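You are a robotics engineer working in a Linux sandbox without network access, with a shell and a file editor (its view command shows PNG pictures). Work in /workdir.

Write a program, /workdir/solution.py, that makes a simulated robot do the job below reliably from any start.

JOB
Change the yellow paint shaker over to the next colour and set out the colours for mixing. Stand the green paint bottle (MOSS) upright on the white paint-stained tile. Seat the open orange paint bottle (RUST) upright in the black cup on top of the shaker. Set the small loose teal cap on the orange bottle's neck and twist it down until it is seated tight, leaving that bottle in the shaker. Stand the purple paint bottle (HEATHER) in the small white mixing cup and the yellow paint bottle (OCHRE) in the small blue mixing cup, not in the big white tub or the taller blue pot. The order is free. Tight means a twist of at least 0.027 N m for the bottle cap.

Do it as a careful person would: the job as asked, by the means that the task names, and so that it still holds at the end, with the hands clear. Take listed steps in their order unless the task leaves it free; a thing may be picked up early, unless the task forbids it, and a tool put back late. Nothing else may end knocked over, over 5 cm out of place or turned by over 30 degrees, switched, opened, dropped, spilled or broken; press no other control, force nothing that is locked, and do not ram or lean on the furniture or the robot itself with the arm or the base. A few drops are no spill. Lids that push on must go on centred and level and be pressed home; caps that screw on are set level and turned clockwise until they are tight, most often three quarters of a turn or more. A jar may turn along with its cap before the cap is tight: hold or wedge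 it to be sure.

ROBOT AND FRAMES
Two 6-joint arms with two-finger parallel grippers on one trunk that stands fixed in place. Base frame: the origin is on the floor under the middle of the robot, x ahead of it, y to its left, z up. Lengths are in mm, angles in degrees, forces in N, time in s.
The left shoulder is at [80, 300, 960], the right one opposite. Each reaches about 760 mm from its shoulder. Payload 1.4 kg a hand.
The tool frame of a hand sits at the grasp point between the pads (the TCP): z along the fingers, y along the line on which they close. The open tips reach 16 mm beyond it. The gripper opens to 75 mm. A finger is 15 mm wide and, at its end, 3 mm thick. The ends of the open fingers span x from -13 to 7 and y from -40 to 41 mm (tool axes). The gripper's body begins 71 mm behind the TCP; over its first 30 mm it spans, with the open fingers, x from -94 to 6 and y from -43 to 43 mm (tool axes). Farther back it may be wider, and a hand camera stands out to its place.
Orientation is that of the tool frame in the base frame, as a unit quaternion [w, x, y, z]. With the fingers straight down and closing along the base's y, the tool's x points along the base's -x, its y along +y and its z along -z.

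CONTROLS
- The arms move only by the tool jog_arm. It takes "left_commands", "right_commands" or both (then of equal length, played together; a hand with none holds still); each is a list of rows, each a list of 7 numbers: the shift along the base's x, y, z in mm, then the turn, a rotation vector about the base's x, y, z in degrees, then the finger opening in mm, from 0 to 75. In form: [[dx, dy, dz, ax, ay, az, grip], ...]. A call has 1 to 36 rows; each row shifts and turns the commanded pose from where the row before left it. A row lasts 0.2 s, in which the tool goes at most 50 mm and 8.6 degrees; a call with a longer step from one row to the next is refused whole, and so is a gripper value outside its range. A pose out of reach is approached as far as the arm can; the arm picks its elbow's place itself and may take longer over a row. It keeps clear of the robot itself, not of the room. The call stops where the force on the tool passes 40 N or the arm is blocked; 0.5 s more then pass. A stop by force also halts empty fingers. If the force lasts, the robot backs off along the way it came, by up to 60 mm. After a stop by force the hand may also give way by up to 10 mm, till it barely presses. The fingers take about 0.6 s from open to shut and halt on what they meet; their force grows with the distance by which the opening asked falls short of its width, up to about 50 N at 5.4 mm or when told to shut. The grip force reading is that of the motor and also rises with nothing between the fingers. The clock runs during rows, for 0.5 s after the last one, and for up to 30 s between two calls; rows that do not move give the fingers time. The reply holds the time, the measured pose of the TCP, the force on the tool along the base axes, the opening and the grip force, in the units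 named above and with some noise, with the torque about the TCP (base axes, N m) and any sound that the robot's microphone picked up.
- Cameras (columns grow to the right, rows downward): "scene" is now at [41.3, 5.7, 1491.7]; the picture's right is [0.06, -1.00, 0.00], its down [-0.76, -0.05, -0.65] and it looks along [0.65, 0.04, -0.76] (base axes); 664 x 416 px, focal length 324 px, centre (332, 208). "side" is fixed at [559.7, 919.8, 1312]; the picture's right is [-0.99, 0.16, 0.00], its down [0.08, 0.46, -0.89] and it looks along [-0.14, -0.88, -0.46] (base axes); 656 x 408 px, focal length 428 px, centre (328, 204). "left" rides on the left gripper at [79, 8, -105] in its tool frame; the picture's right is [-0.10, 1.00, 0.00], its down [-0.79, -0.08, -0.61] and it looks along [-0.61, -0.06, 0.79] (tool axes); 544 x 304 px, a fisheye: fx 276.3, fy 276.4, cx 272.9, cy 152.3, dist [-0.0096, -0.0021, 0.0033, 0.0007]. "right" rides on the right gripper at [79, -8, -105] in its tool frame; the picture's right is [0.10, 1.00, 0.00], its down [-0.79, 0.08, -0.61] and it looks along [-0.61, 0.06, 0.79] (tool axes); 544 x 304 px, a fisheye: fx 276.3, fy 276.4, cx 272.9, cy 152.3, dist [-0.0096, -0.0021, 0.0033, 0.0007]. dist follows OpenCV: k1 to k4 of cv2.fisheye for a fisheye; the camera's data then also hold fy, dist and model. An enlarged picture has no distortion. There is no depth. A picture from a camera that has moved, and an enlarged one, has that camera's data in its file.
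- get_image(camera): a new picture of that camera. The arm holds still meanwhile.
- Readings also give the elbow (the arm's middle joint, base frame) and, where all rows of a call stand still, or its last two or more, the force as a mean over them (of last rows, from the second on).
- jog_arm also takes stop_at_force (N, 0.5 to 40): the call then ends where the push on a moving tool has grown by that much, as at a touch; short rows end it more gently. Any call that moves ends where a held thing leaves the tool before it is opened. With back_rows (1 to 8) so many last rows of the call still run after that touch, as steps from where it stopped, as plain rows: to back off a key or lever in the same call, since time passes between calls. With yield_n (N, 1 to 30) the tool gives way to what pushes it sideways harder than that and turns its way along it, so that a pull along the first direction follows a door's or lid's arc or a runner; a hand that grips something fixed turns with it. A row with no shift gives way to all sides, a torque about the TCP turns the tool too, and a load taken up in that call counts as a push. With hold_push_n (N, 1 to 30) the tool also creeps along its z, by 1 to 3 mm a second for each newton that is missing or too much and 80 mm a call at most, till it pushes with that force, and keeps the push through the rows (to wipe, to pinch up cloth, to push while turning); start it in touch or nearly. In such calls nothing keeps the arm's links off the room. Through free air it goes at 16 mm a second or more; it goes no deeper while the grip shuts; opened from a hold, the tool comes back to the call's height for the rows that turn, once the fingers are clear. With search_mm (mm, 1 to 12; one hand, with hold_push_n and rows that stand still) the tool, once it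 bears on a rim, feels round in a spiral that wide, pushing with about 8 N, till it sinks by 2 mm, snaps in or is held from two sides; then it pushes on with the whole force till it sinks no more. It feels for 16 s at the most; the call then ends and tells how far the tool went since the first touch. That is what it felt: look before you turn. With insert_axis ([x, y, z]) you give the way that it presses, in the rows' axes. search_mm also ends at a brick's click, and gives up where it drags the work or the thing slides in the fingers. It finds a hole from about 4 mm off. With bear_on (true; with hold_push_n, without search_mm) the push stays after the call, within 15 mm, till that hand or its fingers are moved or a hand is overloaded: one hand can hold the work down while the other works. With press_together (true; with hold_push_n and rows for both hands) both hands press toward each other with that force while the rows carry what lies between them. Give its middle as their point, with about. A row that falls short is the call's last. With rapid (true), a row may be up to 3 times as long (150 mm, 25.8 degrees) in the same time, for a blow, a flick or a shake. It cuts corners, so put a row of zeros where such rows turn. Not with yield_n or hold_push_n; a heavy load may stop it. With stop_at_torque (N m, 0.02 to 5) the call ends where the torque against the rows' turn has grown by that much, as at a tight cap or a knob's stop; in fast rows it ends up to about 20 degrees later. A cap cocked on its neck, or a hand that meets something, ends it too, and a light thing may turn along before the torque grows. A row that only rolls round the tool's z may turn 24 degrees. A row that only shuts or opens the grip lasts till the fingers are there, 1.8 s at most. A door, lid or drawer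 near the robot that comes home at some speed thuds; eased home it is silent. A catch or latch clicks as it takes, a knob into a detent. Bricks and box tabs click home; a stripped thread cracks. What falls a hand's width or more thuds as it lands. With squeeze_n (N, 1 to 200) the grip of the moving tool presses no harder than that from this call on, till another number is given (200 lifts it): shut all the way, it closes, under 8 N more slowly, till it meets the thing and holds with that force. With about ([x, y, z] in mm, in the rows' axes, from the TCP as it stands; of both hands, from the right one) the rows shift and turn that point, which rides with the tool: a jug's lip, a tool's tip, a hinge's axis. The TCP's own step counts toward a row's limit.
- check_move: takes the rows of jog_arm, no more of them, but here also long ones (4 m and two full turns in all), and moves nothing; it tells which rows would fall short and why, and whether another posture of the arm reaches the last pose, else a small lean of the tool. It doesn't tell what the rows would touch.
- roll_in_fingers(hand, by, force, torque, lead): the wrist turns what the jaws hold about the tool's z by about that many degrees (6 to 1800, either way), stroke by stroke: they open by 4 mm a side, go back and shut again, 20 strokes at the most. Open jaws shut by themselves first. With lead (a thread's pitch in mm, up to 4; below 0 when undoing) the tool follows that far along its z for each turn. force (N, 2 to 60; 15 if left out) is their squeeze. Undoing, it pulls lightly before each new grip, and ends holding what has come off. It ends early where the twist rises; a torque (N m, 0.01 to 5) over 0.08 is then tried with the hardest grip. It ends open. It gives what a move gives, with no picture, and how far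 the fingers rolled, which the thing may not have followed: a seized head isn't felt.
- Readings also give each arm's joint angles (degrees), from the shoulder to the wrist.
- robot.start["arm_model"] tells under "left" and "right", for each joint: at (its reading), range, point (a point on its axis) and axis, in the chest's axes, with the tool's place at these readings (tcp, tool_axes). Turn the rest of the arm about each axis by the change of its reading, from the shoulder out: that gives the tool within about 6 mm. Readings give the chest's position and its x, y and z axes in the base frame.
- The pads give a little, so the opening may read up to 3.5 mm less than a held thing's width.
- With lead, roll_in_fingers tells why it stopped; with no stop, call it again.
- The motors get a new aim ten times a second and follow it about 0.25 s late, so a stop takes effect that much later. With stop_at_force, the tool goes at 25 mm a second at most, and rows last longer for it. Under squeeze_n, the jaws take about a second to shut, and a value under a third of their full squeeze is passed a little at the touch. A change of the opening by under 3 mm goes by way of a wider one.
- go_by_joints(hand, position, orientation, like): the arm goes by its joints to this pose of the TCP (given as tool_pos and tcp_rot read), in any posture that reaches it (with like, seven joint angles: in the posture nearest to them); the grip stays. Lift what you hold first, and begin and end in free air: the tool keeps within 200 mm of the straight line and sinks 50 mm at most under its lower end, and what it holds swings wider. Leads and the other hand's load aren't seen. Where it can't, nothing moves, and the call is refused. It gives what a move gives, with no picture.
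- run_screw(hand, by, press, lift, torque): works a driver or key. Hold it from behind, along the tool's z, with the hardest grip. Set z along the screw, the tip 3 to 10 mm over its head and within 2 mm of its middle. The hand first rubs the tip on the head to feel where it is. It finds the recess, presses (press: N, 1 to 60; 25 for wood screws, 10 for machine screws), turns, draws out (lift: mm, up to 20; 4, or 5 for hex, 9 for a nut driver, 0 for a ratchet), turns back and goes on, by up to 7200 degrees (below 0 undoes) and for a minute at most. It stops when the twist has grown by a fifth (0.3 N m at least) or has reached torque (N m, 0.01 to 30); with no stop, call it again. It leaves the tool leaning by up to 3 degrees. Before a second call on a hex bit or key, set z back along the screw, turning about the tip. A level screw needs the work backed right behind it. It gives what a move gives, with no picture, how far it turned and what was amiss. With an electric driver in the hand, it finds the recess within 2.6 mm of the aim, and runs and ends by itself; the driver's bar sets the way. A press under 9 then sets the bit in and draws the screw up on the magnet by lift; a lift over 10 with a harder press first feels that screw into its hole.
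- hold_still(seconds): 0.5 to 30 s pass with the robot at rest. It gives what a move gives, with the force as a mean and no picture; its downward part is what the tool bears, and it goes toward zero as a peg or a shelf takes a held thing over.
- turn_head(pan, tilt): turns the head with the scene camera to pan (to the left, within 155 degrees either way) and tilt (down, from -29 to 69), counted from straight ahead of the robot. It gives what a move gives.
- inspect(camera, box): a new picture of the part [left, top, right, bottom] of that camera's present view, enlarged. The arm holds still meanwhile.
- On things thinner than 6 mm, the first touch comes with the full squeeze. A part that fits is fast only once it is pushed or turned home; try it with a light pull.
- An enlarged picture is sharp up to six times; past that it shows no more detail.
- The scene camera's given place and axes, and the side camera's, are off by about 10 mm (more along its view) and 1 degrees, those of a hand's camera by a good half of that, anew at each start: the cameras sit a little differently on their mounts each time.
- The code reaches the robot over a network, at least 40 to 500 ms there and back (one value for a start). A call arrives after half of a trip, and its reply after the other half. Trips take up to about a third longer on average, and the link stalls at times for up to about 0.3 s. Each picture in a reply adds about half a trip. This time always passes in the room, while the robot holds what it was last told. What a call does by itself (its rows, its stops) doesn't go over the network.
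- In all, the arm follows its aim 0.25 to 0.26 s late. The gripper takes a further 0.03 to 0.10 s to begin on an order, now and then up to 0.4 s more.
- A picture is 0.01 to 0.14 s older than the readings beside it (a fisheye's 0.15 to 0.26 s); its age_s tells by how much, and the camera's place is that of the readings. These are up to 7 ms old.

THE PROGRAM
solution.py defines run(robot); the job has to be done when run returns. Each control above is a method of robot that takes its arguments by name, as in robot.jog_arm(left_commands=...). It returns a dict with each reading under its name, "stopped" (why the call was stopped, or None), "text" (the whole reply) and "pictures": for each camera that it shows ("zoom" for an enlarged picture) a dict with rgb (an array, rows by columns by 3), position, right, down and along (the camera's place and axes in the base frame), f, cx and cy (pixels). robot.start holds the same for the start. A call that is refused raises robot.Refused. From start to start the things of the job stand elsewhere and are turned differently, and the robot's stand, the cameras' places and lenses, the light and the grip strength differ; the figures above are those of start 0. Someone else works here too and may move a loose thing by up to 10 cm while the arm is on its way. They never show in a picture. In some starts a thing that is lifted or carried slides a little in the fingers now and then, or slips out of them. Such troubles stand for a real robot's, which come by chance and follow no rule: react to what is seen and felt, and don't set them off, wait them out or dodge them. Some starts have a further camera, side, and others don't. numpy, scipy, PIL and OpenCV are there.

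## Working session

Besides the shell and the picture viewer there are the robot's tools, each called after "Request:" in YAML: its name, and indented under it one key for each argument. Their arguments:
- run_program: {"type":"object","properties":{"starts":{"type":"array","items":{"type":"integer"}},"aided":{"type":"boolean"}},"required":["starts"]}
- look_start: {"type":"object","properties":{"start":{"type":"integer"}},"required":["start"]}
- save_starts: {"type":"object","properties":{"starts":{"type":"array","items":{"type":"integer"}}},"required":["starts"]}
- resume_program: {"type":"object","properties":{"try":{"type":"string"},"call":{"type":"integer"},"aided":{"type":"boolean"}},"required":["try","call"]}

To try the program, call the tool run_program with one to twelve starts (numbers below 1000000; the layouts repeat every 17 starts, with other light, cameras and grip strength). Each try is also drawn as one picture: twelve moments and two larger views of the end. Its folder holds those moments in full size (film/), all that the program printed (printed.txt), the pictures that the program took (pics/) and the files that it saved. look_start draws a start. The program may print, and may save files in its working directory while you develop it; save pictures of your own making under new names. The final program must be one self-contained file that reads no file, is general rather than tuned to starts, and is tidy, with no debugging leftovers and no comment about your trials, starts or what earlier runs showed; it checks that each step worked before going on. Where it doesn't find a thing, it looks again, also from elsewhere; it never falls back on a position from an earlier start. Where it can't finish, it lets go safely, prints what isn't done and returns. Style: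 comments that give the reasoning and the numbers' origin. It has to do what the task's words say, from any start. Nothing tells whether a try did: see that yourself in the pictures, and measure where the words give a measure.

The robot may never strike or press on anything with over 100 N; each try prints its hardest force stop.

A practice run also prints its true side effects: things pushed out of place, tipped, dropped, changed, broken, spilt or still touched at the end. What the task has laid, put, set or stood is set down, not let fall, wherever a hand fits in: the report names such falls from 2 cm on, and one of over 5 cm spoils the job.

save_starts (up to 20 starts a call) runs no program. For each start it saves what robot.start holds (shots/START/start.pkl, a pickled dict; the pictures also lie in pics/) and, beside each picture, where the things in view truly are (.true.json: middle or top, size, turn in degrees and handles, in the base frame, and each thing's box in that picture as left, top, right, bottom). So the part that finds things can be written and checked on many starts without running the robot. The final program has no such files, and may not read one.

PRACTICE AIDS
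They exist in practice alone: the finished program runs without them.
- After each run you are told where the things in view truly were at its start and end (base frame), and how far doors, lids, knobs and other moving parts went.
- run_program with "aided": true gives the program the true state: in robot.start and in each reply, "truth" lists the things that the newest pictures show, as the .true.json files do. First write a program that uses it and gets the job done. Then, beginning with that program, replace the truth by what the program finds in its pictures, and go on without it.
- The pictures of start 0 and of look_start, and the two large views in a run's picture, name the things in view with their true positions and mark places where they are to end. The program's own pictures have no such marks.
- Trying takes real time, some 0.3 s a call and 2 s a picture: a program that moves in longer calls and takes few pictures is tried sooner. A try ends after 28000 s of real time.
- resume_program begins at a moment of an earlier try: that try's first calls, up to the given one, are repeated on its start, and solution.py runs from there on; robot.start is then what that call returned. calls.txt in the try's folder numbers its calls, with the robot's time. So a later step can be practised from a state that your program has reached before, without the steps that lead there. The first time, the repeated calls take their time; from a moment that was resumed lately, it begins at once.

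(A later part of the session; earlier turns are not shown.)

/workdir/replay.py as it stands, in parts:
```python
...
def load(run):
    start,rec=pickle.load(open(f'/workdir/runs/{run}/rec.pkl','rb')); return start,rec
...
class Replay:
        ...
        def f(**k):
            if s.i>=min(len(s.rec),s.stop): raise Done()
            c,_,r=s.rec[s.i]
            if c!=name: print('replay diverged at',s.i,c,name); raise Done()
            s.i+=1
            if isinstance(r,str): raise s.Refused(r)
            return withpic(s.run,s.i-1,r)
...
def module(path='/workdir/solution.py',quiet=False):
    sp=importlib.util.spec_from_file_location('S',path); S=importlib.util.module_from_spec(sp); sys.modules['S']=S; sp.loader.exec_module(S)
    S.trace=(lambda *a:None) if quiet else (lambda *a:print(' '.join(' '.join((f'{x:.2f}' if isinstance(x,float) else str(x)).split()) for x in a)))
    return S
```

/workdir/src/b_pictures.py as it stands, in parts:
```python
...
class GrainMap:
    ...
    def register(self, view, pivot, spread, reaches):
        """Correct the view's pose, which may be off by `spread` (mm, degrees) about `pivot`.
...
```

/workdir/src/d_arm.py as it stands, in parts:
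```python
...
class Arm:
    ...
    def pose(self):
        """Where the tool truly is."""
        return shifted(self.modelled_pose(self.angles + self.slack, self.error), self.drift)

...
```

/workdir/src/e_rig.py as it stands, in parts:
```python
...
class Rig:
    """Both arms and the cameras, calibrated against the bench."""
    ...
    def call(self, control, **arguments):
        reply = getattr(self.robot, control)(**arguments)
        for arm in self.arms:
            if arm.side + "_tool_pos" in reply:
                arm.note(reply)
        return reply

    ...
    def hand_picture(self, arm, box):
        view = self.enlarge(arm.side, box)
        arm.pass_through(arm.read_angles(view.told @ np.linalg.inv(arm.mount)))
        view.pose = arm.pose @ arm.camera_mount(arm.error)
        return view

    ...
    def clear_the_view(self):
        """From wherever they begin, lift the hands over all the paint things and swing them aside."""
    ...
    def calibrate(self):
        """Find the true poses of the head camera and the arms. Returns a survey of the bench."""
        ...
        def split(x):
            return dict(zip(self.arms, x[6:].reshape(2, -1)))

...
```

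```bash
cd /workdir && cat src/e_rig.py src/dev.py build.sh exp/e1.py replay.py mont.py truth.py
```

```text
# ---------------------------------------------------------------- the robot as a whole

class Rig:
    """Both arms and the cameras, calibrated against the bench."""

    FINGERTIP = np.array([6.0, 38.0, 16.0])  # the open tip's corner nearest the hand camera
    WIDE_BOX = [102.0, 52.0, 442.0, 252.0]  # 74 degrees of a hand camera: both tips and the bench

    def __init__(self, robot):
        self.robot = robot
        self.arms = [Arm(self, "left"), Arm(self, "right")]
        self.left, self.right = self.arms
        self.head_error = np.zeros(6)
        self.gains = {}
        self.map = None

    def call(self, control, **arguments):
        reply = getattr(self.robot, control)(**arguments)
        for arm in self.arms:
            if arm.side + "_tool_pos" in reply:
                arm.note(reply)
        return reply

    def enlarge(self, camera, box):
        reply = self.robot.inspect(camera=camera, box=[float(edge) for edge in box])
        view = View(reply["pictures"]["zoom"], camera)
        view.gain = self.gains.get(camera, view.gain)
        view.hands = [(arm.pose, arm.gap) for arm in self.arms]
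        return view

    def head_view(self, box):
        view = self.enlarge("scene", box)
        view.pose = view.told @ nudge(self.head_error)
        return view

    def turn_head(self, pan, tilt):
        self.call("turn_head", pan=pan, tilt=tilt)
        self.call("hold_still", seconds=0.5)
        rows, columns = self.robot.start["pictures"]["scene"]["rgb"].shape[:2]
        self.whole_scene = self.head_view([0, 0, columns, rows])

    def survey(self):
        """The part of the bench that the arms reach, in overlapping fourfold enlargements."""
        whole = self.whole_scene
        size = np.array(whole.rgb.shape[1::-1])
        corners = whole.project([[x, y, BENCH] for x in (270, 900) for y in (-560, 640)])
        low, high = np.clip(corners.min(0), 0, size), np.clip(corners.max(0), 0, size)
        tile = size / 4
        counts = np.ceil((high - low - tile) / (0.9 * tile)).astype(int) + 1
        return [self.head_view([u, v, u + tile[0], v + tile[1]])
                for v in np.linspace(low[1], high[1] - tile[1], counts[1]).round()
                for u in np.linspace(low[0], high[0] - tile[0], counts[0]).round()]

    def head_close_up(self, point, radius):
        whole = self.whole_scene
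        size = np.array(whole.rgb.shape[1::-1])
        # More than sixfold shows no more detail.
        half = size / 2 * max(1 / 6, 2 * radius * whole.f / np.linalg.norm(point - whole.eye) / size[1])
        middle = np.clip(whole.project(point), half, size - half)
        return self.head_view([*(middle - half), *(middle + half)])

    def hand_picture(self, arm, box):
        view = self.enlarge(arm.side, box)
        arm.pass_through(arm.read_angles(view.told @ np.linalg.inv(arm.mount)))
        view.pose = arm.pose @ arm.camera_mount(arm.error)
        return view

    def hand_view(self, arm):
        """A wide picture from a hand; where it shows enough grain it also trims the arm's pose."""
        view = self.hand_picture(arm, self.WIDE_BOX)
        before = arm.pose[:3, 3]
        if self.map.register(view, before, (0.5, 0.06), (5,)):
            miss = (view.pose @ np.linalg.inv(arm.camera_mount(arm.error)))[:3, 3] - before
            swing = arm.jacobian(arm.angles)[:3, 0]
            arm.slack[0] = np.clip(arm.slack[0] + miss @ swing / (swing @ swing), -arm.PLAY[0], arm.PLAY[0])
            arm.drift = arm.drift + before + miss - arm.pose[:3, 3]
            trace("reg", arm.side, miss, arm.drift)
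        else:
            trace("reg failed", arm.side)
        return view

    def hand_close_up(self, arm, point, radius):
        lens = self.robot.start["pictures"][arm.side]
        local = transform(np.linalg.inv(arm.pose @ arm.camera_mount(arm.error)), point)
        # A fisheye's radius grows with the angle; its small distortion doesn't matter for aiming.
        off_axis = np.arctan2(np.hypot(*local[:2]), local[2])
        middle = [lens["cx"], lens["cy"]] + lens["f"] * off_axis * unit(local[:2])
        half = min(140, lens["f"] * radius / np.linalg.norm(local))
        middle = np.clip(middle, half, np.array(lens["rgb"].shape[1::-1]) - half)
        return self.hand_picture(arm, [*(middle - half), *(middle + half)])

    # -- calibration

    def rest_angles(self, arm):
        """Swung out to the side, beside the bench and out of the head's view."""
        return arm.read_angles(make_pose([120, 560 * arm.outward, BENCH + 215], hand_axes(70 * arm.outward, 10)))

    def clear_the_view(self):
        """From wherever they begin, lift the hands over all the paint things and swing them aside."""
        for arm in self.arms:
            pose = arm.pose
            rise = max(0, BENCH + 200 - pose[2, 3])
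            # The wrist can point straight down only low or near, so the hand draws back as it rises.
            back = unit((arm.shoulder - pose[:3, 3]) * [1, 1, 0])
            arm.follow([arm.read_angles(shifted(pose, rise * (UP + 0.6 * back))), self.rest_angles(arm)])

    def calibrate(self):
        """Find the true poses of the head camera and the arms. Returns a survey of the bench."""
        self.turn_head(0, 50)
        survey = self.survey()
        self.map = GrainMap(survey)
        shots, tips = [], {}
        for arm in self.arms:
            views = []
            # Distance, swing inward, height, then the hand's own yaw and pitch: varied, so
            # that each joint's error shows by itself, and 50 mm above the loaded shaker.
            for far, swing, high, yaw, pitch in ((370, -10, 190, 0, 5), (420, -5, 200, 50, 30),
                                                 (560, 5, 215, 0, 50), (440, 15, 195, -50, 30),
                                                 (400, 25, 250, 0, 25), (430, 30, 190, 55, 25),
                                                 (550, 42, 200, -10, 42), (450, 38, 190, -40, 25)):
                heading = -swing * arm.outward
                place = arm.shoulder * [1, 1, 0] + turn([0, 0, heading]) @ [far, 0, BENCH + high]
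                arm.follow([arm.read_angles(make_pose(place, hand_axes(heading - yaw * arm.outward, pitch)))], 40)
                view = self.hand_picture(arm, self.WIDE_BOX)
                views.append(view)
                matches = self.map.register(view, view.eye, (20, 5), (50, 8, 3))
                if matches:
                    shots.append((arm, arm.angles + arm.slack, view.pose, matches))
            arm.follow([self.rest_angles(arm)], 40)
            tips[arm] = self.fingertips(arm, views)
            trace("calibration shots", arm.side, sum(shot[0] is arm for shot in shots))
            if sum(shot[0] is arm for shot in shots) < 4:
                raise Setback(f"the {arm.side} hand's camera does not recognise the bench")
            self.gains[arm.side] = self.white_balance(views)
        self.gains["scene"] = self.white_balance(survey)
        self.fit_errors(shots, tips)
        for view in survey + [self.whole_scene]:
            view.pose, view.gain = view.told @ nudge(self.head_error), self.gains["scene"]
        self.map = GrainMap(survey)
        return survey

    def white_balance(self, views):
        """Gains that give the bench's wood the same colour in every camera and light."""
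        points, samples = self.map.points[::8, ::8][self.map.wood[::8, ::8]], []
        for view in views:
            pixels = view.project(points)
            u, v = pixels[view.contains(pixels)].astype(int).T
            samples.append(view.rgb[v, u])
        samples = np.vstack(samples).astype(float)
        samples = samples[samples[:, 0] > 0.6 * np.percentile(samples[:, 0], 80)]  # not the fingers
        return WOOD_RGB / np.median(samples, axis=0)

    def fingertips(self, arm, views):
        """Rays to both open fingertips: the points of what is dark in all pictures."""
        brightest = np.sort([view.rgb[..., 0] for view in views], axis=0)[-2]
        brightest = cv2.resize(brightest, None, fx=4, fy=4, interpolation=cv2.INTER_CUBIC)
        view, rays = views[0], []
        for side in (-1, 1):
            tip, root = transform(np.linalg.inv(arm.mount), self.FINGERTIP * [[1, side, 1], [1, side, 0]])
            tip, root = (view.centre + view.f * p[:2] / p[2] for p in (tip, root))
            corner = np.maximum(4 * (tip - 45), 0).astype(int)
            window = brightest[corner[1]:corner[1] + 400, corner[0]:corner[0] + 360]
            _, dark = cv2.threshold(window, 0, 1, cv2.THRESH_BINARY_INV | cv2.THRESH_OTSU)
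            _, labels, stats, _ = cv2.connectedComponentsWithStats(dark)
            finger = np.argwhere(labels == 1 + stats[1:, cv2.CC_STAT_AREA].argmax())[:, ::-1]
            finger = (finger + corner + 0.5) / 4 - 0.5
            along = finger @ unit(arm.mount[2, :2])
            rays.append(view.rays(finger[along > along.max() - 1].mean(0))[:2])
        return np.array(rays)

    def fit_errors(self, shots, tips):
        """One least-squares fit of the head's and both arms' errors to all that was seen."""
        head, terms = self.map.camera, []
        for arm, q, camera, (rays, places, weights) in shots:
            # The arm model is good to 0.3 mm and 0.05 degrees. That error is common to all
            # of a picture's matches, so it is whitened out rather than counted for each.
            misfit = grain_misfit(camera, rays, places, weights).ravel()
            common = np.array([grain_misfit(camera @ nudge(step), rays, places, weights).ravel() - misfit
                               for step in np.diag([0.3] * 3 + [0.05] * 3)]).T
            basis, sizes, _ = np.linalg.svd(common, full_matrices=False)
            terms.append((arm, q, rays, transform(np.linalg.inv(head), places), places[:, 2], weights,
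                          basis, 1 - 1 / np.sqrt(1 + sizes ** 2)))

        def split(x):
            return dict(zip(self.arms, x[6:].reshape(2, -1)))

        def residuals(x):
            errors, parts = split(x), []
            mounts = {arm: arm.camera_mount(errors[arm]) for arm in self.arms}
            for arm, q, rays, head_rays, heights, weights, basis, shrink in terms:
                places = meet_level(head @ nudge(x), head_rays, heights)
                r = grain_misfit(arm.modelled_pose(q, errors[arm]) @ mounts[arm], rays, places, weights).ravel()
                parts.append(r - basis @ (shrink * (r @ basis)))
            for arm in self.arms:
                local = transform(np.linalg.inv(mounts[arm]), self.FINGERTIP * [[1, -1, 1], [1, 1, 1]])
                parts.append((local[:, :2] / local[:, 2:] - tips[arm]).ravel() / TIP_SD)
            return np.concatenate(parts)

        x, sd = solve(residuals, np.r_[10, 10, 20, 1, 1, 1, Arm.ERROR_SPREAD, Arm.ERROR_SPREAD], 5, 6.0)
        self.head_error = x[:6]
        for arm, error in split(x).items():
            arm.error = error
            trace("calibrated", arm.side, error)
        trace("head", x[:6], "rms", residuals(x).std(), "tips", residuals(x)[-8:])
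        self.tips = tips  # DEV


import pickle as _pickle, time as _time, traceback as _tb
np.set_printoptions(suppress=True, linewidth=220, precision=2)
_REC = []
def trace(*a):
    t = next((r['time_s'] for _, _, r in reversed(_REC) if isinstance(r, dict) and 'time_s' in r), 0)
    n = sum(1 for c, _, r in _REC if c == 'inspect')
    with open('notes.txt', 'a') as f:
        print(f'[{len(_REC)} {t:.0f}s]', ' '.join(' '.join((f'{x:.2f}' if isinstance(x, float) else str(x)).split()) for x in a), file=f)
class Recorder:
    def __init__(s, robot): s._r = robot; s.start = robot.start; s.Refused = robot.Refused
    def __getattr__(s, name):
        def f(**k):
            try: r = getattr(s._r, name)(**k)
            except s.Refused as e:
                _REC.append((name, k, str(e))); trace('REFUSED', name, e); raise
            _REC.append((name, k, r))
            if 'truth' in r: s.truth = r['truth']
            for key in r:
                if 'sound' in key or 'heard' in key or 'short' in key: trace('REPLY', key, r[key])
            if r.get('stopped'): trace('STOPPED', r['stopped'])
            return r
        return f
_run = run
def run(robot):
    try: _run(Recorder(robot))
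    except Exception: trace(_tb.format_exc()); raise
    finally:
        if 'replay' not in vars(robot):
            slim = [(c, k, {**r, 'pictures': {n: {a: b for a, b in p.items() if a != 'rgb'} for n, p in r['pictures'].items()}} if isinstance(r, dict) else r) for c, k, r in _REC]
            _pickle.dump((robot.start, slim), open('rec.pkl', 'wb'))
#!/bin/bash
# usage: build.sh [experiment file]   (development build, with recording)
cd /workdir; cat src/[a-z]_*.py $1 src/dev.py > solution.py; python3 -m py_compile solution.py
WOOD_RGB=np.array([180.,140,100]); TIP_SD=10
def run(robot):
    rig=Rig(robot); rig.clear_the_view(); rig.calibrate()
    for arm in rig.arms:
        o=arm.outward
        for p,yaw,pit in(([400,300*o,1000],0,15),([400,20*o,990],-40*o,20),([400,20*o,900],-40*o,20),([390,20*o,905],-10*o,45),([400,20*o,990],-40*o,20),([560,300*o,990],0,50)):
            goal=make_pose(p,hand_axes(yaw,pit))
            arm.follow([arm.angles_for(goal)]); trace('miss',arm.pose[:3,3]-p)
            ok=arm.settle(goal); trace('settled',ok,arm.pose[:3,3]-p); rig.hand_view(arm)
        arm.follow([rig.rest_angles(arm)])
import pickle,cv2,glob,importlib.util,sys,os,numpy as np
class Done(BaseException): pass
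def load(run):
    start,rec=pickle.load(open(f'/workdir/runs/{run}/rec.pkl','rb')); return start,rec
def withpic(run,i,r):
    for n,p in r['pictures'].items():
        if 'rgb' not in p: p['rgb']=cv2.imread(f'/workdir/runs/{run}/pics/{i+1:03d}_{n}.png')[...,::-1].copy()
    return r
class Replay:
    class Refused(Exception): pass
    def __init__(s,run,stop=10**9): s.run=run; s.start,s.rec=load(run); s.i=0; s.replay=True; s.stop=stop
    def __getattr__(s,name):
        def f(**k):
            if s.i>=min(len(s.rec),s.stop): raise Done()
            c,_,r=s.rec[s.i]
            if c!=name: print('replay diverged at',s.i,c,name); raise Done()
            s.i+=1
            if isinstance(r,str): raise s.Refused(r)
            return withpic(s.run,s.i-1,r)
        return f
def module(path='/workdir/solution.py',quiet=False):
    sp=importlib.util.spec_from_file_location('S',path); S=importlib.util.module_from_spec(sp); sys.modules['S']=S; sp.loader.exec_module(S)
    S.trace=(lambda *a:None) if quiet else (lambda *a:print(' '.join(' '.join((f'{x:.2f}' if isinstance(x,float) else str(x)).split()) for x in a)))
    return S
import sys,cv2,numpy as np
def mont(files,out,cols=2,scale=1.0,labels=True):
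    ims=[cv2.imread(f) if isinstance(f,str) else f for f in files]
    ims=[cv2.resize(i,None,fx=scale,fy=scale,interpolation=cv2.INTER_AREA if scale<1 else cv2.INTER_CUBIC) for i in ims]
    h=max(i.shape[0] for i in ims); w=max(i.shape[1] for i in ims)
    rows=-(-len(ims)//cols); M=np.zeros((rows*h,cols*w,3),np.uint8)
    for k,i in enumerate(ims):
        y,x=k//cols*h,k%cols*w
        M[y:y+i.shape[0],x:x+i.shape[1]]=i
        if labels and isinstance(files[k],str): cv2.putText(M,files[k].split('/')[-1][:-4],(x+3,y+12),0,0.45,(0,255,0),1)
    cv2.imwrite(out,M)
if __name__=='__main__':
    mont(sys.argv[3:],'/workdir/v/a.png',int(sys.argv[1]),float(sys.argv[2]))
import json,glob,pickle
def truth(s):
    T={}
    for f in glob.glob(f'shots/{s}/pics/*.true.json'):
        for t in json.load(open(f))['things']:
            T[(t['name'],tuple(t.get('centre',t.get('top'))))]=t
    return list(T.values())
if __name__=='__main__':
  for s in range(20):
    d=pickle.load(open(f'shots/{s}/start.pkl','rb'))
    print(s,d['left_tool_pos'],d['right_tool_pos'],d['head pan, tilt'],d['chest position'],d['chest axes'][0], list(d['pictures']))
    for t in sorted(truth(s),key=lambda t:t['name']):
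        if t['name']=='bottle cap' and t['centre'][2]>830: continue
        if t['name'] in('shaker cup','paint shaker cup'): continue
        print('    ',t['name'],t.get('centre',t.get('top')),t.get('size'),t.get('yaw'))
```

View /workdir/start0/pics/000_scene.png

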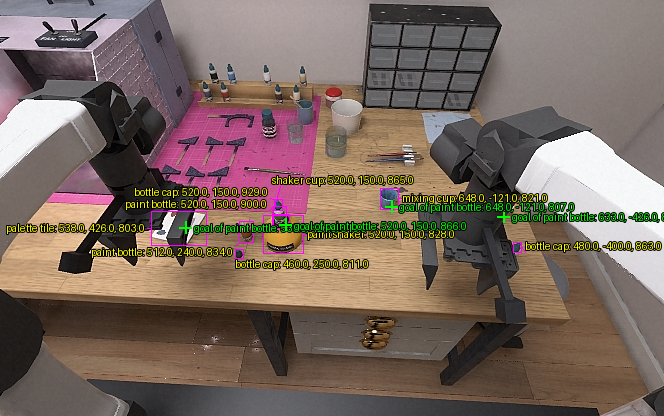

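```bash
cd /workdir && ls runs/006_start1 runs/006_start1/pics | head -80; cat runs/006_start3/notes.txt; cat shots/0/pics/000_scene.true.json | head -120
```

```text
runs/006_start1:
calls.txt
film
film.png
notes.txt
pics
printed.txt
rec.pkl
solution.py

runs/006_start1/pics:
000_left.json
000_left.png
000_right.json
000_right.png
000_scene.json
000_scene.png
000_side.json
000_side.png
006_zoom.json
006_zoom.png
007_zoom.json
007_zoom.png
008_zoom.json
008_zoom.png
009_zoom.json
009_zoom.png
010_zoom.json
010_zoom.png
011_zoom.json
011_zoom.png
012_zoom.json
012_zoom.png
013_zoom.json
013_zoom.png
014_zoom.json
014_zoom.png
017_zoom.json
017_zoom.png
020_zoom.json
020_zoom.png
022_zoom.json
022_zoom.png
025_zoom.json
025_zoom.png
027_zoom.json
027_zoom.png
030_zoom.json
030_zoom.png
032_zoom.json
032_zoom.png
035_zoom.json
035_zoom.png
039_zoom.json
039_zoom.png
042_zoom.json
042_zoom.png
044_zoom.json
044_zoom.png
047_zoom.json
047_zoom.png
049_zoom.json
049_zoom.png
052_zoom.json
052_zoom.png
054_zoom.json
054_zoom.png
057_zoom.json
057_zoom.png
062_zoom.json
062_zoom.png
065_zoom.json
065_zoom.png
069_zoom.json
069_zoom.png
071_zoom.json
071_zoom.png
074_zoom.json
074_zoom.png
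081_zoom.json
[34 50s] calibration shots left 8
[51 85s] calibration shots right 7
[51 85s] calibrated left [-1.9 0.21 2.34 -0.12 -1.83 3.73 -2.69 -5.54 -7.33 0.78 -0.01 -0.05 2.86 0.69 0.52 0.29 -1.17 0.05]
[51 85s] calibrated right [ 1.13 -0.93 2.82 -4.98 -1.14 -0.93 0.15 -3.86 -11. -0.33 0.33 0.07 -2.93 -0.75 0.88 -0.22 -0.82 0.02]
[51 85s] head [-2.69 0.57 22.48 0.15 -0.56 -1.31] rms 0.81 tips [ 0. -0. -0. -0. 0. -0. -0. -0.]
[52 91s] miss [-0.91 0.26 -1.2 ]
[53 92s] settled True [ 0.07 0.37 -0.29]
[54 92s] reg left [ 0.76 -0.3 1.38] [ 0.76 -0.02 1.39]
[55 95s] miss [-1.43 1.55 -2.06]
[57 97s] settled True [-0.51 0.45 -0.9 ]
[58 97s] reg left [-0.56 0.21 -1.52] [ 0.32 0.35 -0.13]
[59 99s] miss [0.39 0.7 0.69]
[59 99s] settled True [0.39 0.7 0.69]
[60 99s] reg left [ 1.18 -1.66 0.98] [ 1.8 -0.95 0.86]
[61 102s] miss [-0.31 0.57 0.56]
[61 102s] settled True [-0.31 0.57 0.56]
[62 102s] reg left [ 1.01 -2.02 0.77] [ 3.34 -2.36 1.64]
[63 105s] miss [ 0.06 0.89 -0.66]
[65 107s] settled True [-0.17 0.4 -0.15]
[66 107s] reg left [-3.05 2.39 -1.45] [0.39 0.15 0.19]
[67 111s] miss [-1.34 0.58 0.02]
[73 116s] settled True [-0.56 0.29 -1.02]
[74 116s] reg left [ 1.6 -0. 1.61] [2. 0.12 1.81]
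[76 126s] miss [-0.55 -0.97 -2.44]
[78 127s] settled True [-0.07 0.12 0.34]
[79 127s] reg right [ 1.18 -0.11 1.32] [ 1.18 -0.11 1.32]
[80 131s] miss [-0.23 1.06 -1.31]
[84 135s] settled True [ 0. 0.12 -1.14]
[85 135s] reg right [-0.83 0.74 -1.01] [ 1.06 -0.23 0.32]
[86 137s] miss [ 0.2 0.01 -0.08]
[86 137s] settled True [ 0.2 0.01 -0.08]
[87 137s] reg right [0.81 2.26 1.47] [1.87 2.03 1.79]
[88 140s] miss [-1.02 0.29 -0.55]
[92 144s] settled True [ 0.29 0.46 -0.07]
[93 144s] reg right [1. 2.01 1.21] [3.48 3.31 3.01]
[94 146s] miss [-0.52 -0.49 -1.39]
[95 147s] settled True [-0.27 -0.29 -0.47]
[96 147s] reg right [-3. -2.64 -1.84] [0.31 0.88 1.17]
[97 151s] miss [-0.72 -0.29 -0.49]
[97 151s] settled True [-0.72 -0.29 -0.49]
[98 151s] reg right [ 1.99 -1.37 0.19] [2.3 0.83 1.35]
{"time_s": 0.0, "things": [{"name": "paint bottle", "centre": [520.0, 150.0, 900.0], "size": [25.0, 25.0, 69.0], "yaw": -90.0, "tilt": 0, "foot_top_z": [866.0, 935.0], "box": [273, 206, 286, 225]}, {"name": "palette tile", "centre": [538.0, 426.0, 803.0], "size": [100.0, 100.0, 7.0], "yaw": -11.0, "tilt": 0, "foot_top_z": [800.0, 807.0], "box": [151, 211, 206, 245]}, {"name": "paint bottle", "centre": [512.0, 240.0, 834.0], "size": [25.0, 25.0, 69.0], "yaw": -106.0, "tilt": 0, "foot_top_z": [800.0, 869.0], "box": [239, 221, 253, 242]}, {"name": "paint shaker cup", "top": [520.0, 150.0, 866.0], "size": [30.0, 30.0], "yaw": -90.0}, {"name": "paint bottle", "centre": [480.0, -400.0, 834.0], "size": [25.0, 25.0, 69.0], "yaw": -90.0, "tilt": 0, "foot_top_z": [800.0, 869.0]}, {"name": "mixing cup", "centre": [633.0, -426.0, 821.0], "size": [48.0, 47.0, 42.0], "yaw": 66.0, "tilt": 0, "foot_top_z": [800.0, 842.0]}, {"name": "paint bottle", "centre": [480.0, -260.0, 834.0], "size": [25.0, 25.0, 69.0], "yaw":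 -90.0, "tilt": 0, "foot_top_z": [800.0, 869.0]}, {"name": "mixing cup", "centre": [648.0, -121.0, 821.0], "size": [48.0, 47.0, 42.0], "yaw": 20.0, "tilt": 0, "foot_top_z": [800.0, 842.0], "box": [380, 188, 398, 209]}, {"name": "bottle cap", "centre": [480.0, -260.0, 863.0], "size": [18.0, 18.0, 22.0], "yaw": -90.0, "tilt": 0, "foot_top_z": [851.0, 874.0]}, {"name": "bottle cap", "centre": [460.0, 250.0, 811.0], "size": [18.0, 18.0, 22.0], "yaw": -90.0, "tilt": 0, "foot_top_z": [800.0, 822.0], "box": [235, 249, 243, 258]}, {"name": "bottle cap", "centre": [520.0, 150.0, 929.0], "size": [18.0, 18.0, 22.0], "yaw": -90.0, "tilt": 0, "foot_top_z": [917.0, 940.0], "box": [274, 199, 282, 210]}, {"name": "shaker cup", "centre": [520.0, 150.0, 865.0], "moves": "slides", "axis": [0.0, 0.0, -1.0], "now": -0.0, "shut_open": [0.0, 4.0], "box": [272, 214, 289, 228]}, {"name": "paint shaker", "centre": [520.0, 150.0, 828.0], "size": [100.0, 100.0, 56.0], "yaw": -90.0, "tilt": 0, "foot_top_z": [800.0, 856.0], "box": [263, 215, 303, 253]}, {"name": "bottle cap", "centre": [480.0, -400.0, 863.0], "size": [18.0, 18.0, 22.0], "yaw": -90.0, "tilt": 0, "foot_top_z": [851.0, 874.0], "box": [513, 242, 521, 252]}]}
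```

```bash
cd /workdir && ls old runs/004_start0 && cat runs/004_start0/solution.py | head -120 && python3 mont.py 3 1 runs/006_start1/pics/0{17,20,39,42,62,69}_zoom.png
```

```text
old:
base.py
fit.py
fit2.py
fit3.py
kin.py
reg.py
t1.py
t2.py

runs/004_start0:
calls.txt
film
film.png
log.pkl
notes.txt
pics
poses.pkl
printed.txt
reg.pkl
solution.py
import numpy as np, pickle, time, cv2
from scipy.spatial.transform import Rotation as Rot
DOWN=np.diag([-1.,1,-1])
LOG=[]
def say(*a):
    with open('notes.txt','a') as f: print(*a,file=f)
def rv(v): return Rot.from_rotvec(v,degrees=True).as_matrix()
def vr(R): return Rot.from_matrix(R).as_rotvec(degrees=True)
def ori(yaw,pitch=0,roll=0): return rv([0,0,yaw])@rv([0,-pitch,0])@rv([roll,0,0])@DOWN
def proj(p,P):
    d=np.array(P,float)-p['position']
    return np.array([p['cx']+p['f']*(d@p['right'])/(d@p['along']),p['cy']+p['f']*(d@p['down'])/(d@p['along'])])
J=[0,1,3,4,5,6]
class Kin:
    def __init__(s,m):
        s.q0=np.array(m['at'])[J]; s.lim=np.array(m['range'])[J]; s.pt=np.array(m['point'])[J]+[0,0,960]
        a=np.array(m['axis'])[J]; s.ax=a/np.linalg.norm(a,axis=1)[:,None]; s.p0=np.array(m['tcp'])+[0,0,960]
        s.R0=Rot.from_matrix(np.array(m['tool_axes']).T).as_matrix()
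    def fk(s,q,full=False):
        R=np.eye(3); t=np.zeros(3); P=[];A=[]
        Rs=Rot.from_rotvec(s.ax*(q-s.q0)[:,None],degrees=True).as_matrix()
        for i in range(6):
            P.append(R@s.pt[i]+t); A.append(R@s.ax[i])
            t=t+R@(s.pt[i]-Rs[i]@s.pt[i]); R=R@Rs[i]
        if full: return R@s.p0+t,R@s.R0,np.array(P),np.array(A)
        return R@s.p0+t,R@s.R0
    def ik(s,p,R,q=None):
        q=np.array([0,40,60,60,90,0.]) if q is None else q.copy()
        for it in range(60):
            p1,R1,P,A=s.fk(q,True)
            e=np.r_[p-p1,200*Rot.from_matrix(R@R1.T).as_rotvec()]
            if np.linalg.norm(e)<0.01: return q
            Jm=np.vstack([np.cross(A,p1-P).T,200*A.T])
            d=np.degrees(np.linalg.solve(Jm.T@Jm+4*np.eye(6),Jm.T@e)); q=q+d*min(1,20/np.abs(d).max())
        return None
    def margin(s,p,R):
        q=s.ik(np.array(p,float),R)
        return -99 if q is None else min((q-s.lim[:,0]).min(),(s.lim[:,1]-q).min())
class B:
    def __init__(s,robot):
        s.r=robot; s.last=dict(robot.start); s.grip={'left':75,'right':75}; s.log=[]
        s.cmd={h:s.pose(h) for h in s.grip}; s.K={h:Kin(robot.start['arm_model'][h]) for h in s.grip}
    def pose(s,h):
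        q=s.last[h+'_tcp_rot']; return np.array(s.last[h+'_tool_pos']),Rot.from_quat(q,scalar_first=True).as_matrix()
    def q(s,h): return s.K[h].ik(*s.pose(h),np.array(s.last[h+'_joint angles'])[J])
    def note(s,r):
        s.last.update({k:v for k,v in r.items() if k!='pictures'}); return r
    def jog(s,h,rows,**k):
        return s.note(s.r.jog_arm(**{h+'_commands':[[float(x) for x in r] for r in rows]},**k))
    def go(s,h,p,R,step=30,ang=7,rest=0,joint=False,**k):
        p=np.array(p,float); K=s.K[h]
        if K.margin(p,R)<0.2: say('unreachable',h,p); return None
        p0,R0=s.cmd[h]; d=p-p0; w=vr(R@R0.T)
        n=int(max(1,np.ceil(np.linalg.norm(d)/step),np.ceil(np.linalg.norm(w)/ang)))
        rows=[[*(d/n),*(w/n),s.grip[h]]]*n
        qb=s.q(h); q1=K.ik(p,R,qb)
        if joint:
            q0=K.ik(p0,R0,qb); n=int(n*1.3)+1; T=[K.fk(q0+(q1-q0)*i/n) for i in range(n+1)]
            rows=[[*(b[0]-a[0]),*vr(b[1]@a[1].T),s.grip[h]] for a,b in zip(T,T[1:])]
        r=s.jog(h,rows+[[0]*6+[s.grip[h]]]*rest,**k); s.cmd[h]=(p,R)
        p1,R1=s.pose(h)
        say(h,np.round(p,1),'err',np.round(p1-p,1),'dq',np.round(s.q(h)-qb,2),'lag',np.round(q1-s.q(h),2),r['stopped'] or '',[k for k in r if 'short' in k])
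        s.last[h+'_lag']=q1-s.q(h)
        return r
    def setgrip(s,h,g,**k):
        s.grip[h]=g; return s.jog(h,[[0]*6+[g]]*2,**k)
    def ins(s,cam,box,tag=''):
        r=s.r.inspect(camera=cam,box=[float(b) for b in box]); z=r['pictures']['zoom']
        s.log.append(dict(cam=cam,tag=tag,pic=z,state={k:v for k,v in s.last.items() if k not in('pictures','text')},truth=r.get('truth'))); return z
    def save(s): pickle.dump(s.log,open('log.pkl','wb'))
def run(robot):
    np.set_printoptions(suppress=True,linewidth=200)
    b=B(robot)
    for h,sg in(('left',1),('right',-1)):
        p,R=b.pose(h)
        if p[2]<950: b.go(h,[p[0]-20,p[1],960],R)
        b.go(h,[120,sg*560,1010],ori(sg*70),joint=True)
    b.note(robot.turn_head(pan=0,tilt=50))
    b.ins('scene',[0,0,664,416],'full')
    for y in(110,205):
        for x in(30,175,320,465): b.ins('scene',[x,y,x+166,y+104],'tile4')
    W=[272-190,152-100,272+190,152+100]
    def shot(h,tag):
        b.note(robot.hold_still(seconds=0.5)); b.ins(h,W,tag)
    rng=np.random.default_rng(1)
    for h,sg in(('left',1),('right',-1)):
        n=0
        b.go(h,[400,sg*330,990],ori(0),joint=True)
        while n<28:
            p=np.array([rng.uniform(400,700),sg*rng.uniform(-150,430),rng.uniform(990,1060)])
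            if h=='right' and p[1]<-50: p[2]-=55
            az=np.degrees(np.arctan2(p[1]-sg*300,p[0]-60)); R=ori(az+rng.uniform(-50,50),rng.uniform(0,55),rng.uniform(-8,8))
            if b.K[h].margin(p,R)<8: continue
            b.go(h,p,R,joint=True); shot(h,'pose'); n+=1
        b.go(h,[430,sg*330,990],ori(0,20),joint=True); b.go(h,[430,sg*330,930],ori(0,10)); shot(h,'pose')
        for g in(75,50,25,0):
            b.setgrip(h,g); b.ins(h,[272-110,152-60,272+110,152+60],'finger')
        b.setgrip(h,75)
        if h=='left':
          S=robot.start['pictures']
          if 'side' in S:
            for yaw in(0,90,-90):
                b.go(h,[430,330,930],ori(yaw,0)); shot(h,'pose'); u=proj(S['side'],[450,330,1060]); b.ins('side',[u[0]-130,max(0,u[1]-130),u[0]+130,u[1]+130],'hand')
          b.go(h,[480,330,930],ori(0,20))
          for ax in range(3):
            p=np.array([480.,330,930])
            for i,d in enumerate([1.5]*6+[-1.5]*12+[1.5]*6):
                p[ax]+=d; b.go(h,p,ori(0,20))
                if i%3==2: b.ins(h,W,'step%d'%ax)
          for i in range(4):
            b.note(robot.hold_still(seconds=5)); say(b.pose(h)[0])
        b.go(h,[400,sg*330,990],ori(0)); b.go(h,[120,sg*560,1010],ori(sg*70),joint=True)
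    b.save()
```

View /workdir/v/a.png

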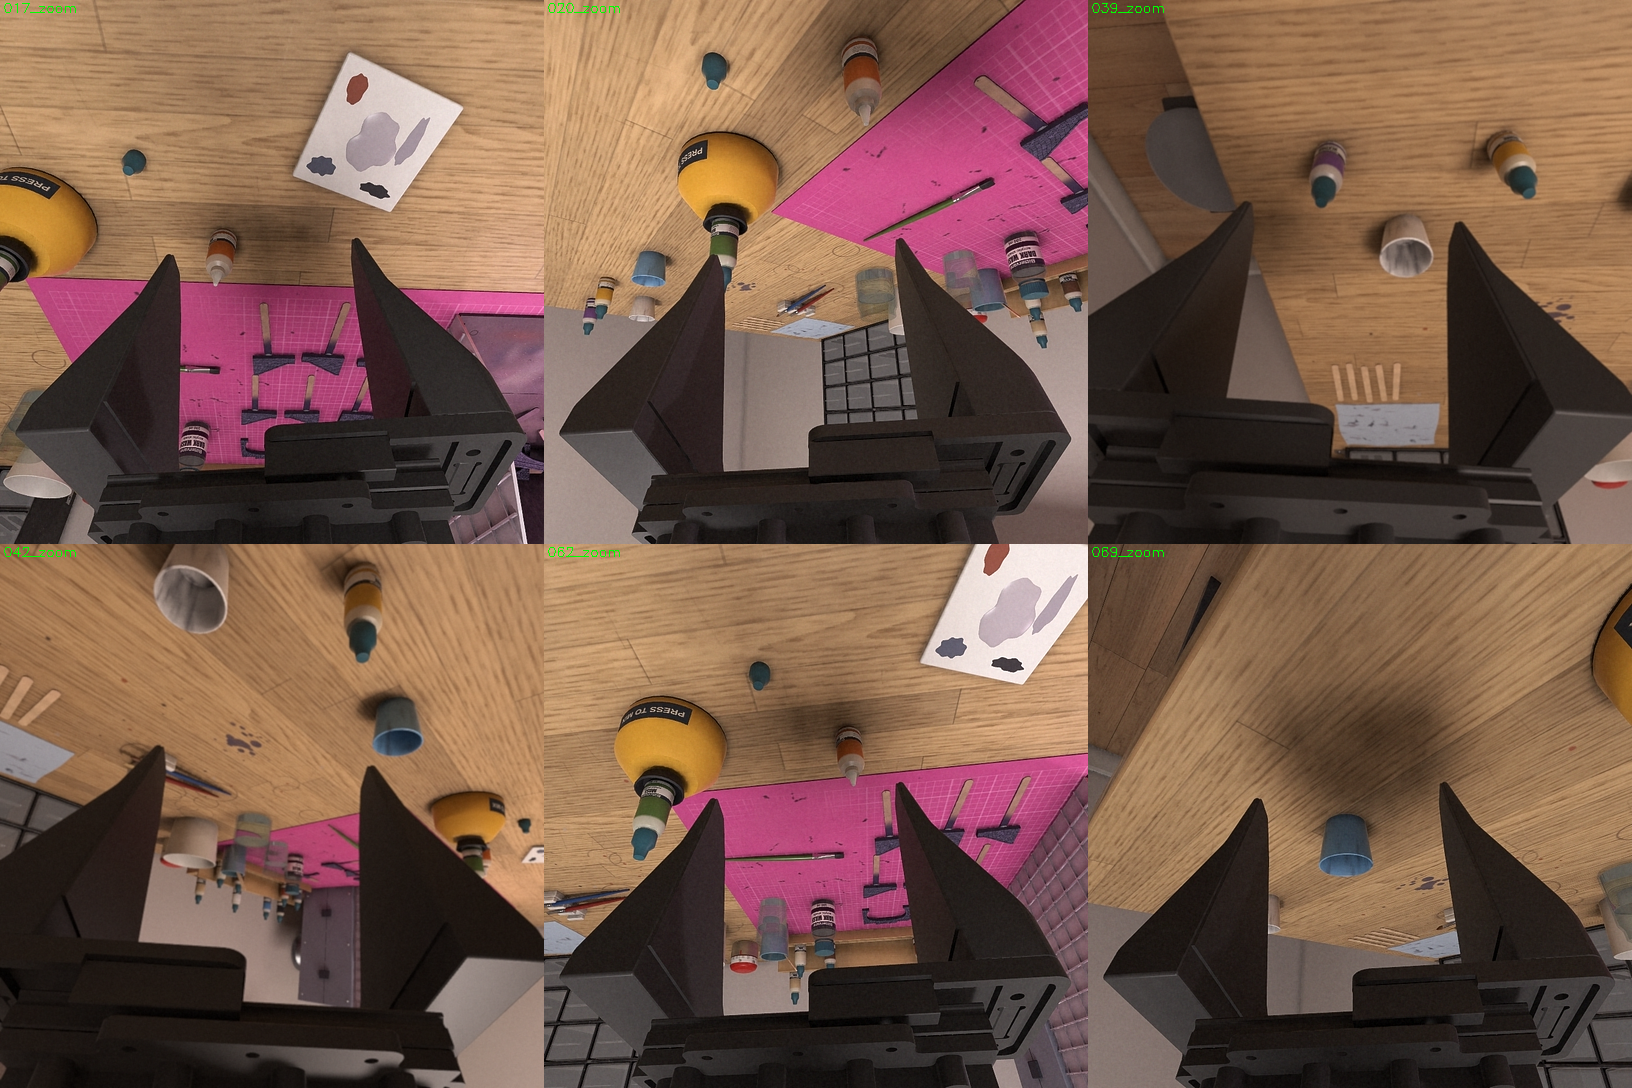

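```bash
cd /workdir && cat > t_cal.py <<'EOF'
import replay,pickle,numpy as np,sys
S=replay.module(quiet=True)
out={}
for s in (1,3,5,9,14,16):
    R=replay.Replay(f'006_start{s}'); keep={}
    fe=S.Rig.fit_errors
    def cap(self,shots,tips): keep['shots']=list(shots); keep['tips']=tips; keep['map']=self.map; keep['rig']=self; fe(self,shots,tips)
    hv=S.Rig.hand_view
    def hand_view(self,arm):
        v=self.hand_picture(arm,self.WIDE_BOX)
        m=keep['map'].register(v,v.eye,(20,5),(50,8,3))
        print(s,arm.side,None if m is None else len(m[0]),arm.pose[:3,3].round())
        if m: keep['shots'].append((arm,arm.angles+arm.slack,v.pose,m))
    S.Rig.fit_errors=cap
    rig=S.Rig(R); rig.clear_the_view(); rig.calibrate()
    n0=len(keep['shots'])
    # walk through the remaining record by hand
    while R.i<len(R.rec):
        c,k,r=R.rec[R.i]
        if c=='inspect': hand_view(rig,getattr(rig,k['camera']))
        else: rig.call(c,**k)
    S.Rig.fit_errors=fe
    out[s]=dict(start={k:v for k,v in R.start.items()},head=keep['map'].camera,n0=n0,shots=[(a.side,q,p,m) for a,q,p,m in keep['shots']],tips={a.side:t for a,t in keep['tips'].items()})
pickle.dump(out,open('cal006.pkl','wb'))
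EOF
time python3 t_cal.py
```

```text
[ WARN:0@0.192] global loadsave.cpp:275 findDecoder imread_('/workdir/runs/006_start1/pics/005_zoom.png'): can't open/read file: check file path/integrity
Traceback (most recent call last):
  File "/workdir/t_cal.py", line 15, in <module>
    rig=S.Rig(R); rig.clear_the_view(); rig.calibrate()
                                        ~~~~~~~~~~~~~^^
  File "/workdir/solution.py", line 579, in calibrate
    self.turn_head(0, 50)
    ~~~~~~~~~~~~~~^^^^^^^
  File "/workdir/solution.py", line 510, in turn_head
    self.whole_scene = self.head_view([0, 0, columns, rows])
                       ~~~~~~~~~~~~~~^^^^^^^^^^^^^^^^^^^^^^^
  File "/workdir/solution.py", line 502, in head_view
    view = self.enlarge("scene", box)
  File "/workdir/solution.py", line 495, in enlarge
    reply = self.robot.inspect(camera=camera, box=[float(edge) for edge in box])
  File "/workdir/replay.py", line 19, in f
    return withpic(s.run,s.i-1,r)
  File "/workdir/replay.py", line 7, in withpic
    if 'rgb' not in p: p['rgb']=cv2.imread(f'/workdir/runs/{run}/pics/{i+1:03d}_{n}.png')[...,::-1].copy()
                                ~~~~~~~~~~~~~~~~~~~~~~~~~~~~~~~~~~~~~~~~~~~~~~~~~~~~~~~~~^^^^^^^^^^
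TypeError: 'NoneType' object is not subscriptable

real	0m0.343s
user	0m0.453s
sys	0m0.032s
```

```bash
cd /workdir && head -40 runs/006_start1/calls.txt | cut -c1-200; python3 -c "
import replay
s,rec=replay.load('006_start1')
for i,(c,k,r) in enumerate(rec[:24]): print(i,c,list(r['pictures']), r['text'][:300].replace('\n',' | ') if i in (2,3,4,14,15,16,17) else '')
"
```

```text
1 3.2 s jog_arm
2 7.8 s jog_arm
3 9.1 s turn_head
4 10.3 s hold_still
5 10.4 s inspect
6 10.7 s inspect
7 11.0 s inspect
8 11.3 s inspect
9 11.5 s inspect
10 11.8 s inspect
11 12.1 s inspect
12 12.5 s inspect
13 12.8 s inspect
14 16.9 s jog_arm
15 17.1 s inspect
16 20.9 s jog_arm
17 21.0 s inspect
18 24.3 s jog_arm
19 24.5 s inspect
20 27.8 s jog_arm
21 28.0 s inspect
22 31.7 s jog_arm
23 32.0 s inspect
24 35.7 s jog_arm
25 35.9 s inspect
26 39.4 s jog_arm
27 39.6 s inspect
28 42.5 s jog_arm
29 42.8 s inspect
30 48.2 s jog_arm
31 51.4 s jog_arm
32 51.6 s inspect
33 55.4 s jog_arm
34 55.6 s inspect
35 58.9 s jog_arm
36 59.1 s inspect
37 62.6 s jog_arm
38 62.8 s inspect
39 66.5 s jog_arm
40 66.7 s inspect
0 jog_arm [] 
1 jog_arm [] 
2 turn_head [] time_s: 9.1 | left_tool_pos: [119.2, 560.3, 1016.0] | left_tcp_rot: [0.073, -0.574, 0.814, 0.051] | left_force: [0.6, 2.9, 2.7] | left_ft_torque: [-0.07, 0.03, -0.02] | left_finger_gap: 75.1 | left_grasp_force: 0.0 | left_joint angles: [-76.9, -0.4, 0.0, 95.9, 74.4, 88.7, -6.4] | left_elbow: [64.2, 318.1, 1224.0] | r
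3 hold_still [] time_s: 10.3 | left_tool_pos: [119.2, 560.3, 1015.9] | left_tcp_rot: [0.073, -0.574, 0.814, 0.051] | left_force: [1.2, 2.1, 1.2] | left_mean force: [1.52, 2.5, 1.77] | left_ft_torque: [-0.05, 0.03, -0.02] | left_finger_gap: 75.1 | left_grasp_force: 0.0 | left_joint angles: [-76.9, -0.4, 0.0, 95.9, 74.4, 88.7, -6.4]
4 inspect ['zoom'] 1.00 times; it has an f, cx and cy of its own
5 inspect ['zoom'] 
6 inspect ['zoom'] 
7 inspect ['zoom'] 
8 inspect ['zoom'] 
9 inspect ['zoom'] 
10 inspect ['zoom'] 
11 inspect ['zoom'] 
12 inspect ['zoom'] 
13 jog_arm [] 
14 inspect ['zoom'] 1.31 times; it has an f, cx and cy of its own
15 jog_arm [] time_s: 20.9 | left_tool_pos: [477.4, 336.2, 998.8] | left_tcp_rot: [0.237, 0.369, 0.893, -0.1] | left_force: [1.7, 0.4, -0.4] | left_ft_torque: [0.04, 0.06, 0.03] | left_finger_gap: 75.1 | left_grasp_force: 0.0 | left_joint angles: [-10.0, 22.1, 0.0, 74.6, 65.4, 65.8, -51.2] | left_elbow: [178.0, 321.1, 1205.0] | ri
16 inspect ['zoom'] 1.31 times; it has an f, cx and cy of its own
17 jog_arm [] time_s: 24.3 | left_tool_pos: [618.7, 250.5, 1013.7] | left_tcp_rot: [0.419, 0.041, 0.907, -0.018] | left_force: [0.6, 0.3, 0.3] | left_ft_torque: [0.05, 0.12, -0.06] | left_finger_gap: 75.1 | left_grasp_force: 0.1 | left_joint angles: [5.1, 30.6, 0.0, 69.6, 30.2, 90.0, -0.1] | left_elbow: [214.2, 285.8, 1187.0] | ri
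18 inspect ['zoom'] 
19 jog_arm [] 
20 inspect ['zoom'] 
21 jog_arm [] 
22 inspect ['zoom'] 
23 jog_arm [] 
```

```bash
cd /workdir && python3 - <<'EOF'
s=open('replay.py').read()
s=s.replace("""    start,rec=pickle.load(open(f'/workdir/runs/{run}/rec.pkl','rb')); return start,rec""","""    start,rec=pickle.load(open(f'/workdir/runs/{run}/rec.pkl','rb'))
    files=iter(sorted(glob.glob(f'/workdir/runs/{run}/pics/*_zoom.png'),key=lambda f:int(f.split('/')[-1].split('_')[0])))
    for c,k,r in rec:
        if isinstance(r,dict) and 'zoom' in r['pictures']: r['pictures']['zoom']['file']=next(files,None)
    return start,rec""")
s=s.replace("cv2.imread(f'/workdir/runs/{run}/pics/{i+1:03d}_{n}.png')","cv2.imread(p['file'])")
open('replay.py','w').write(s)
EOF
time python3 t_cal.py
```

```text
1 left 131 [400. 299. 999.]
1 left 139 [399.  20. 988.]
1 left 139 [400.  19. 901.]
1 left 161 [389.  21. 904.]
1 left 152 [396.  23. 987.]
1 left 139 [560. 301. 989.]
1 right 125 [ 400. -300.  999.]
1 right 143 [399. -20. 990.]
1 right 150 [401. -20. 900.]
1 right 153 [389. -20. 904.]
1 right 143 [397. -22. 988.]
1 right 146 [ 560. -301.  990.]
3 left 126 [ 400.  300. 1000.]
3 left 147 [399.  20. 988.]
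3 left 153 [400.  20. 901.]
3 left 157 [388.  21. 905.]
3 left 150 [397.  22. 988.]
3 left 136 [560. 300. 989.]
3 right 140 [ 400. -300. 1000.]
3 right 145 [398. -20. 987.]
3 right 140 [399. -20. 899.]
3 right 162 [388. -22. 903.]
3 right 137 [396. -24. 986.]
3 right 151 [ 559. -301.  988.]
5 left 148 [ 400.  300. 1000.]
5 left 156 [398.  20. 987.]
5 left 144 [399.  19. 900.]
5 left 156 [388.  20. 904.]
5 left 154 [396.  24. 987.]
5 left 152 [557. 304. 989.]
5 right 148 [ 400. -300.  999.]
5 right 157 [400. -19. 988.]
5 right 158 [401. -19. 901.]
5 right 156 [389. -21. 905.]
5 right 155 [400. -21. 991.]
5 right 134 [ 561. -301.  991.]
9 left 89 [ 400.  300. 1000.]
9 left 120 [400.  20. 989.]
9 left 135 [401.  19. 901.]
9 left 148 [389.  20. 904.]
9 left 109 [399.  21. 989.]
9 left 131 [561. 300. 990.]
9 right None [ 400. -300. 1001.]
9 right 114 [399. -18. 988.]
9 right 110 [399. -18. 901.]
9 right 151 [388. -20. 904.]
9 right 112 [399. -21. 988.]
9 right 119 [ 560. -300.  990.]
14 left 107 [400. 300. 999.]
14 left 150 [398.  20. 987.]
14 left 155 [400.  21. 900.]
14 left 155 [387.  21. 904.]
14 left 152 [397.  22. 988.]
14 left 140 [561. 300. 990.]
14 right 140 [ 399. -300. 1000.]
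14 right 142 [399. -19. 987.]
14 right 149 [400. -18. 900.]
14 right 157 [387. -21. 904.]
14 right 149 [397. -21. 988.]
14 right 144 [ 560. -300.  990.]
16 left 139 [400. 300. 999.]
16 left 148 [398.  20. 987.]
16 left 158 [399.  20. 899.]
16 left 157 [388.  21. 904.]
16 left 150 [398.  22. 990.]
16 left 173 [561. 300. 990.]
16 right 132 [ 401. -300. 1000.]
16 right 149 [399. -20. 987.]
16 right 153 [399. -19. 901.]
16 right 152 [387. -20. 904.]
16 right 150 [396. -23. 987.]
16 right 127 [ 557. -302.  988.]
real	1m9.953s
user	1m12.015s
sys	0m2.536s
```

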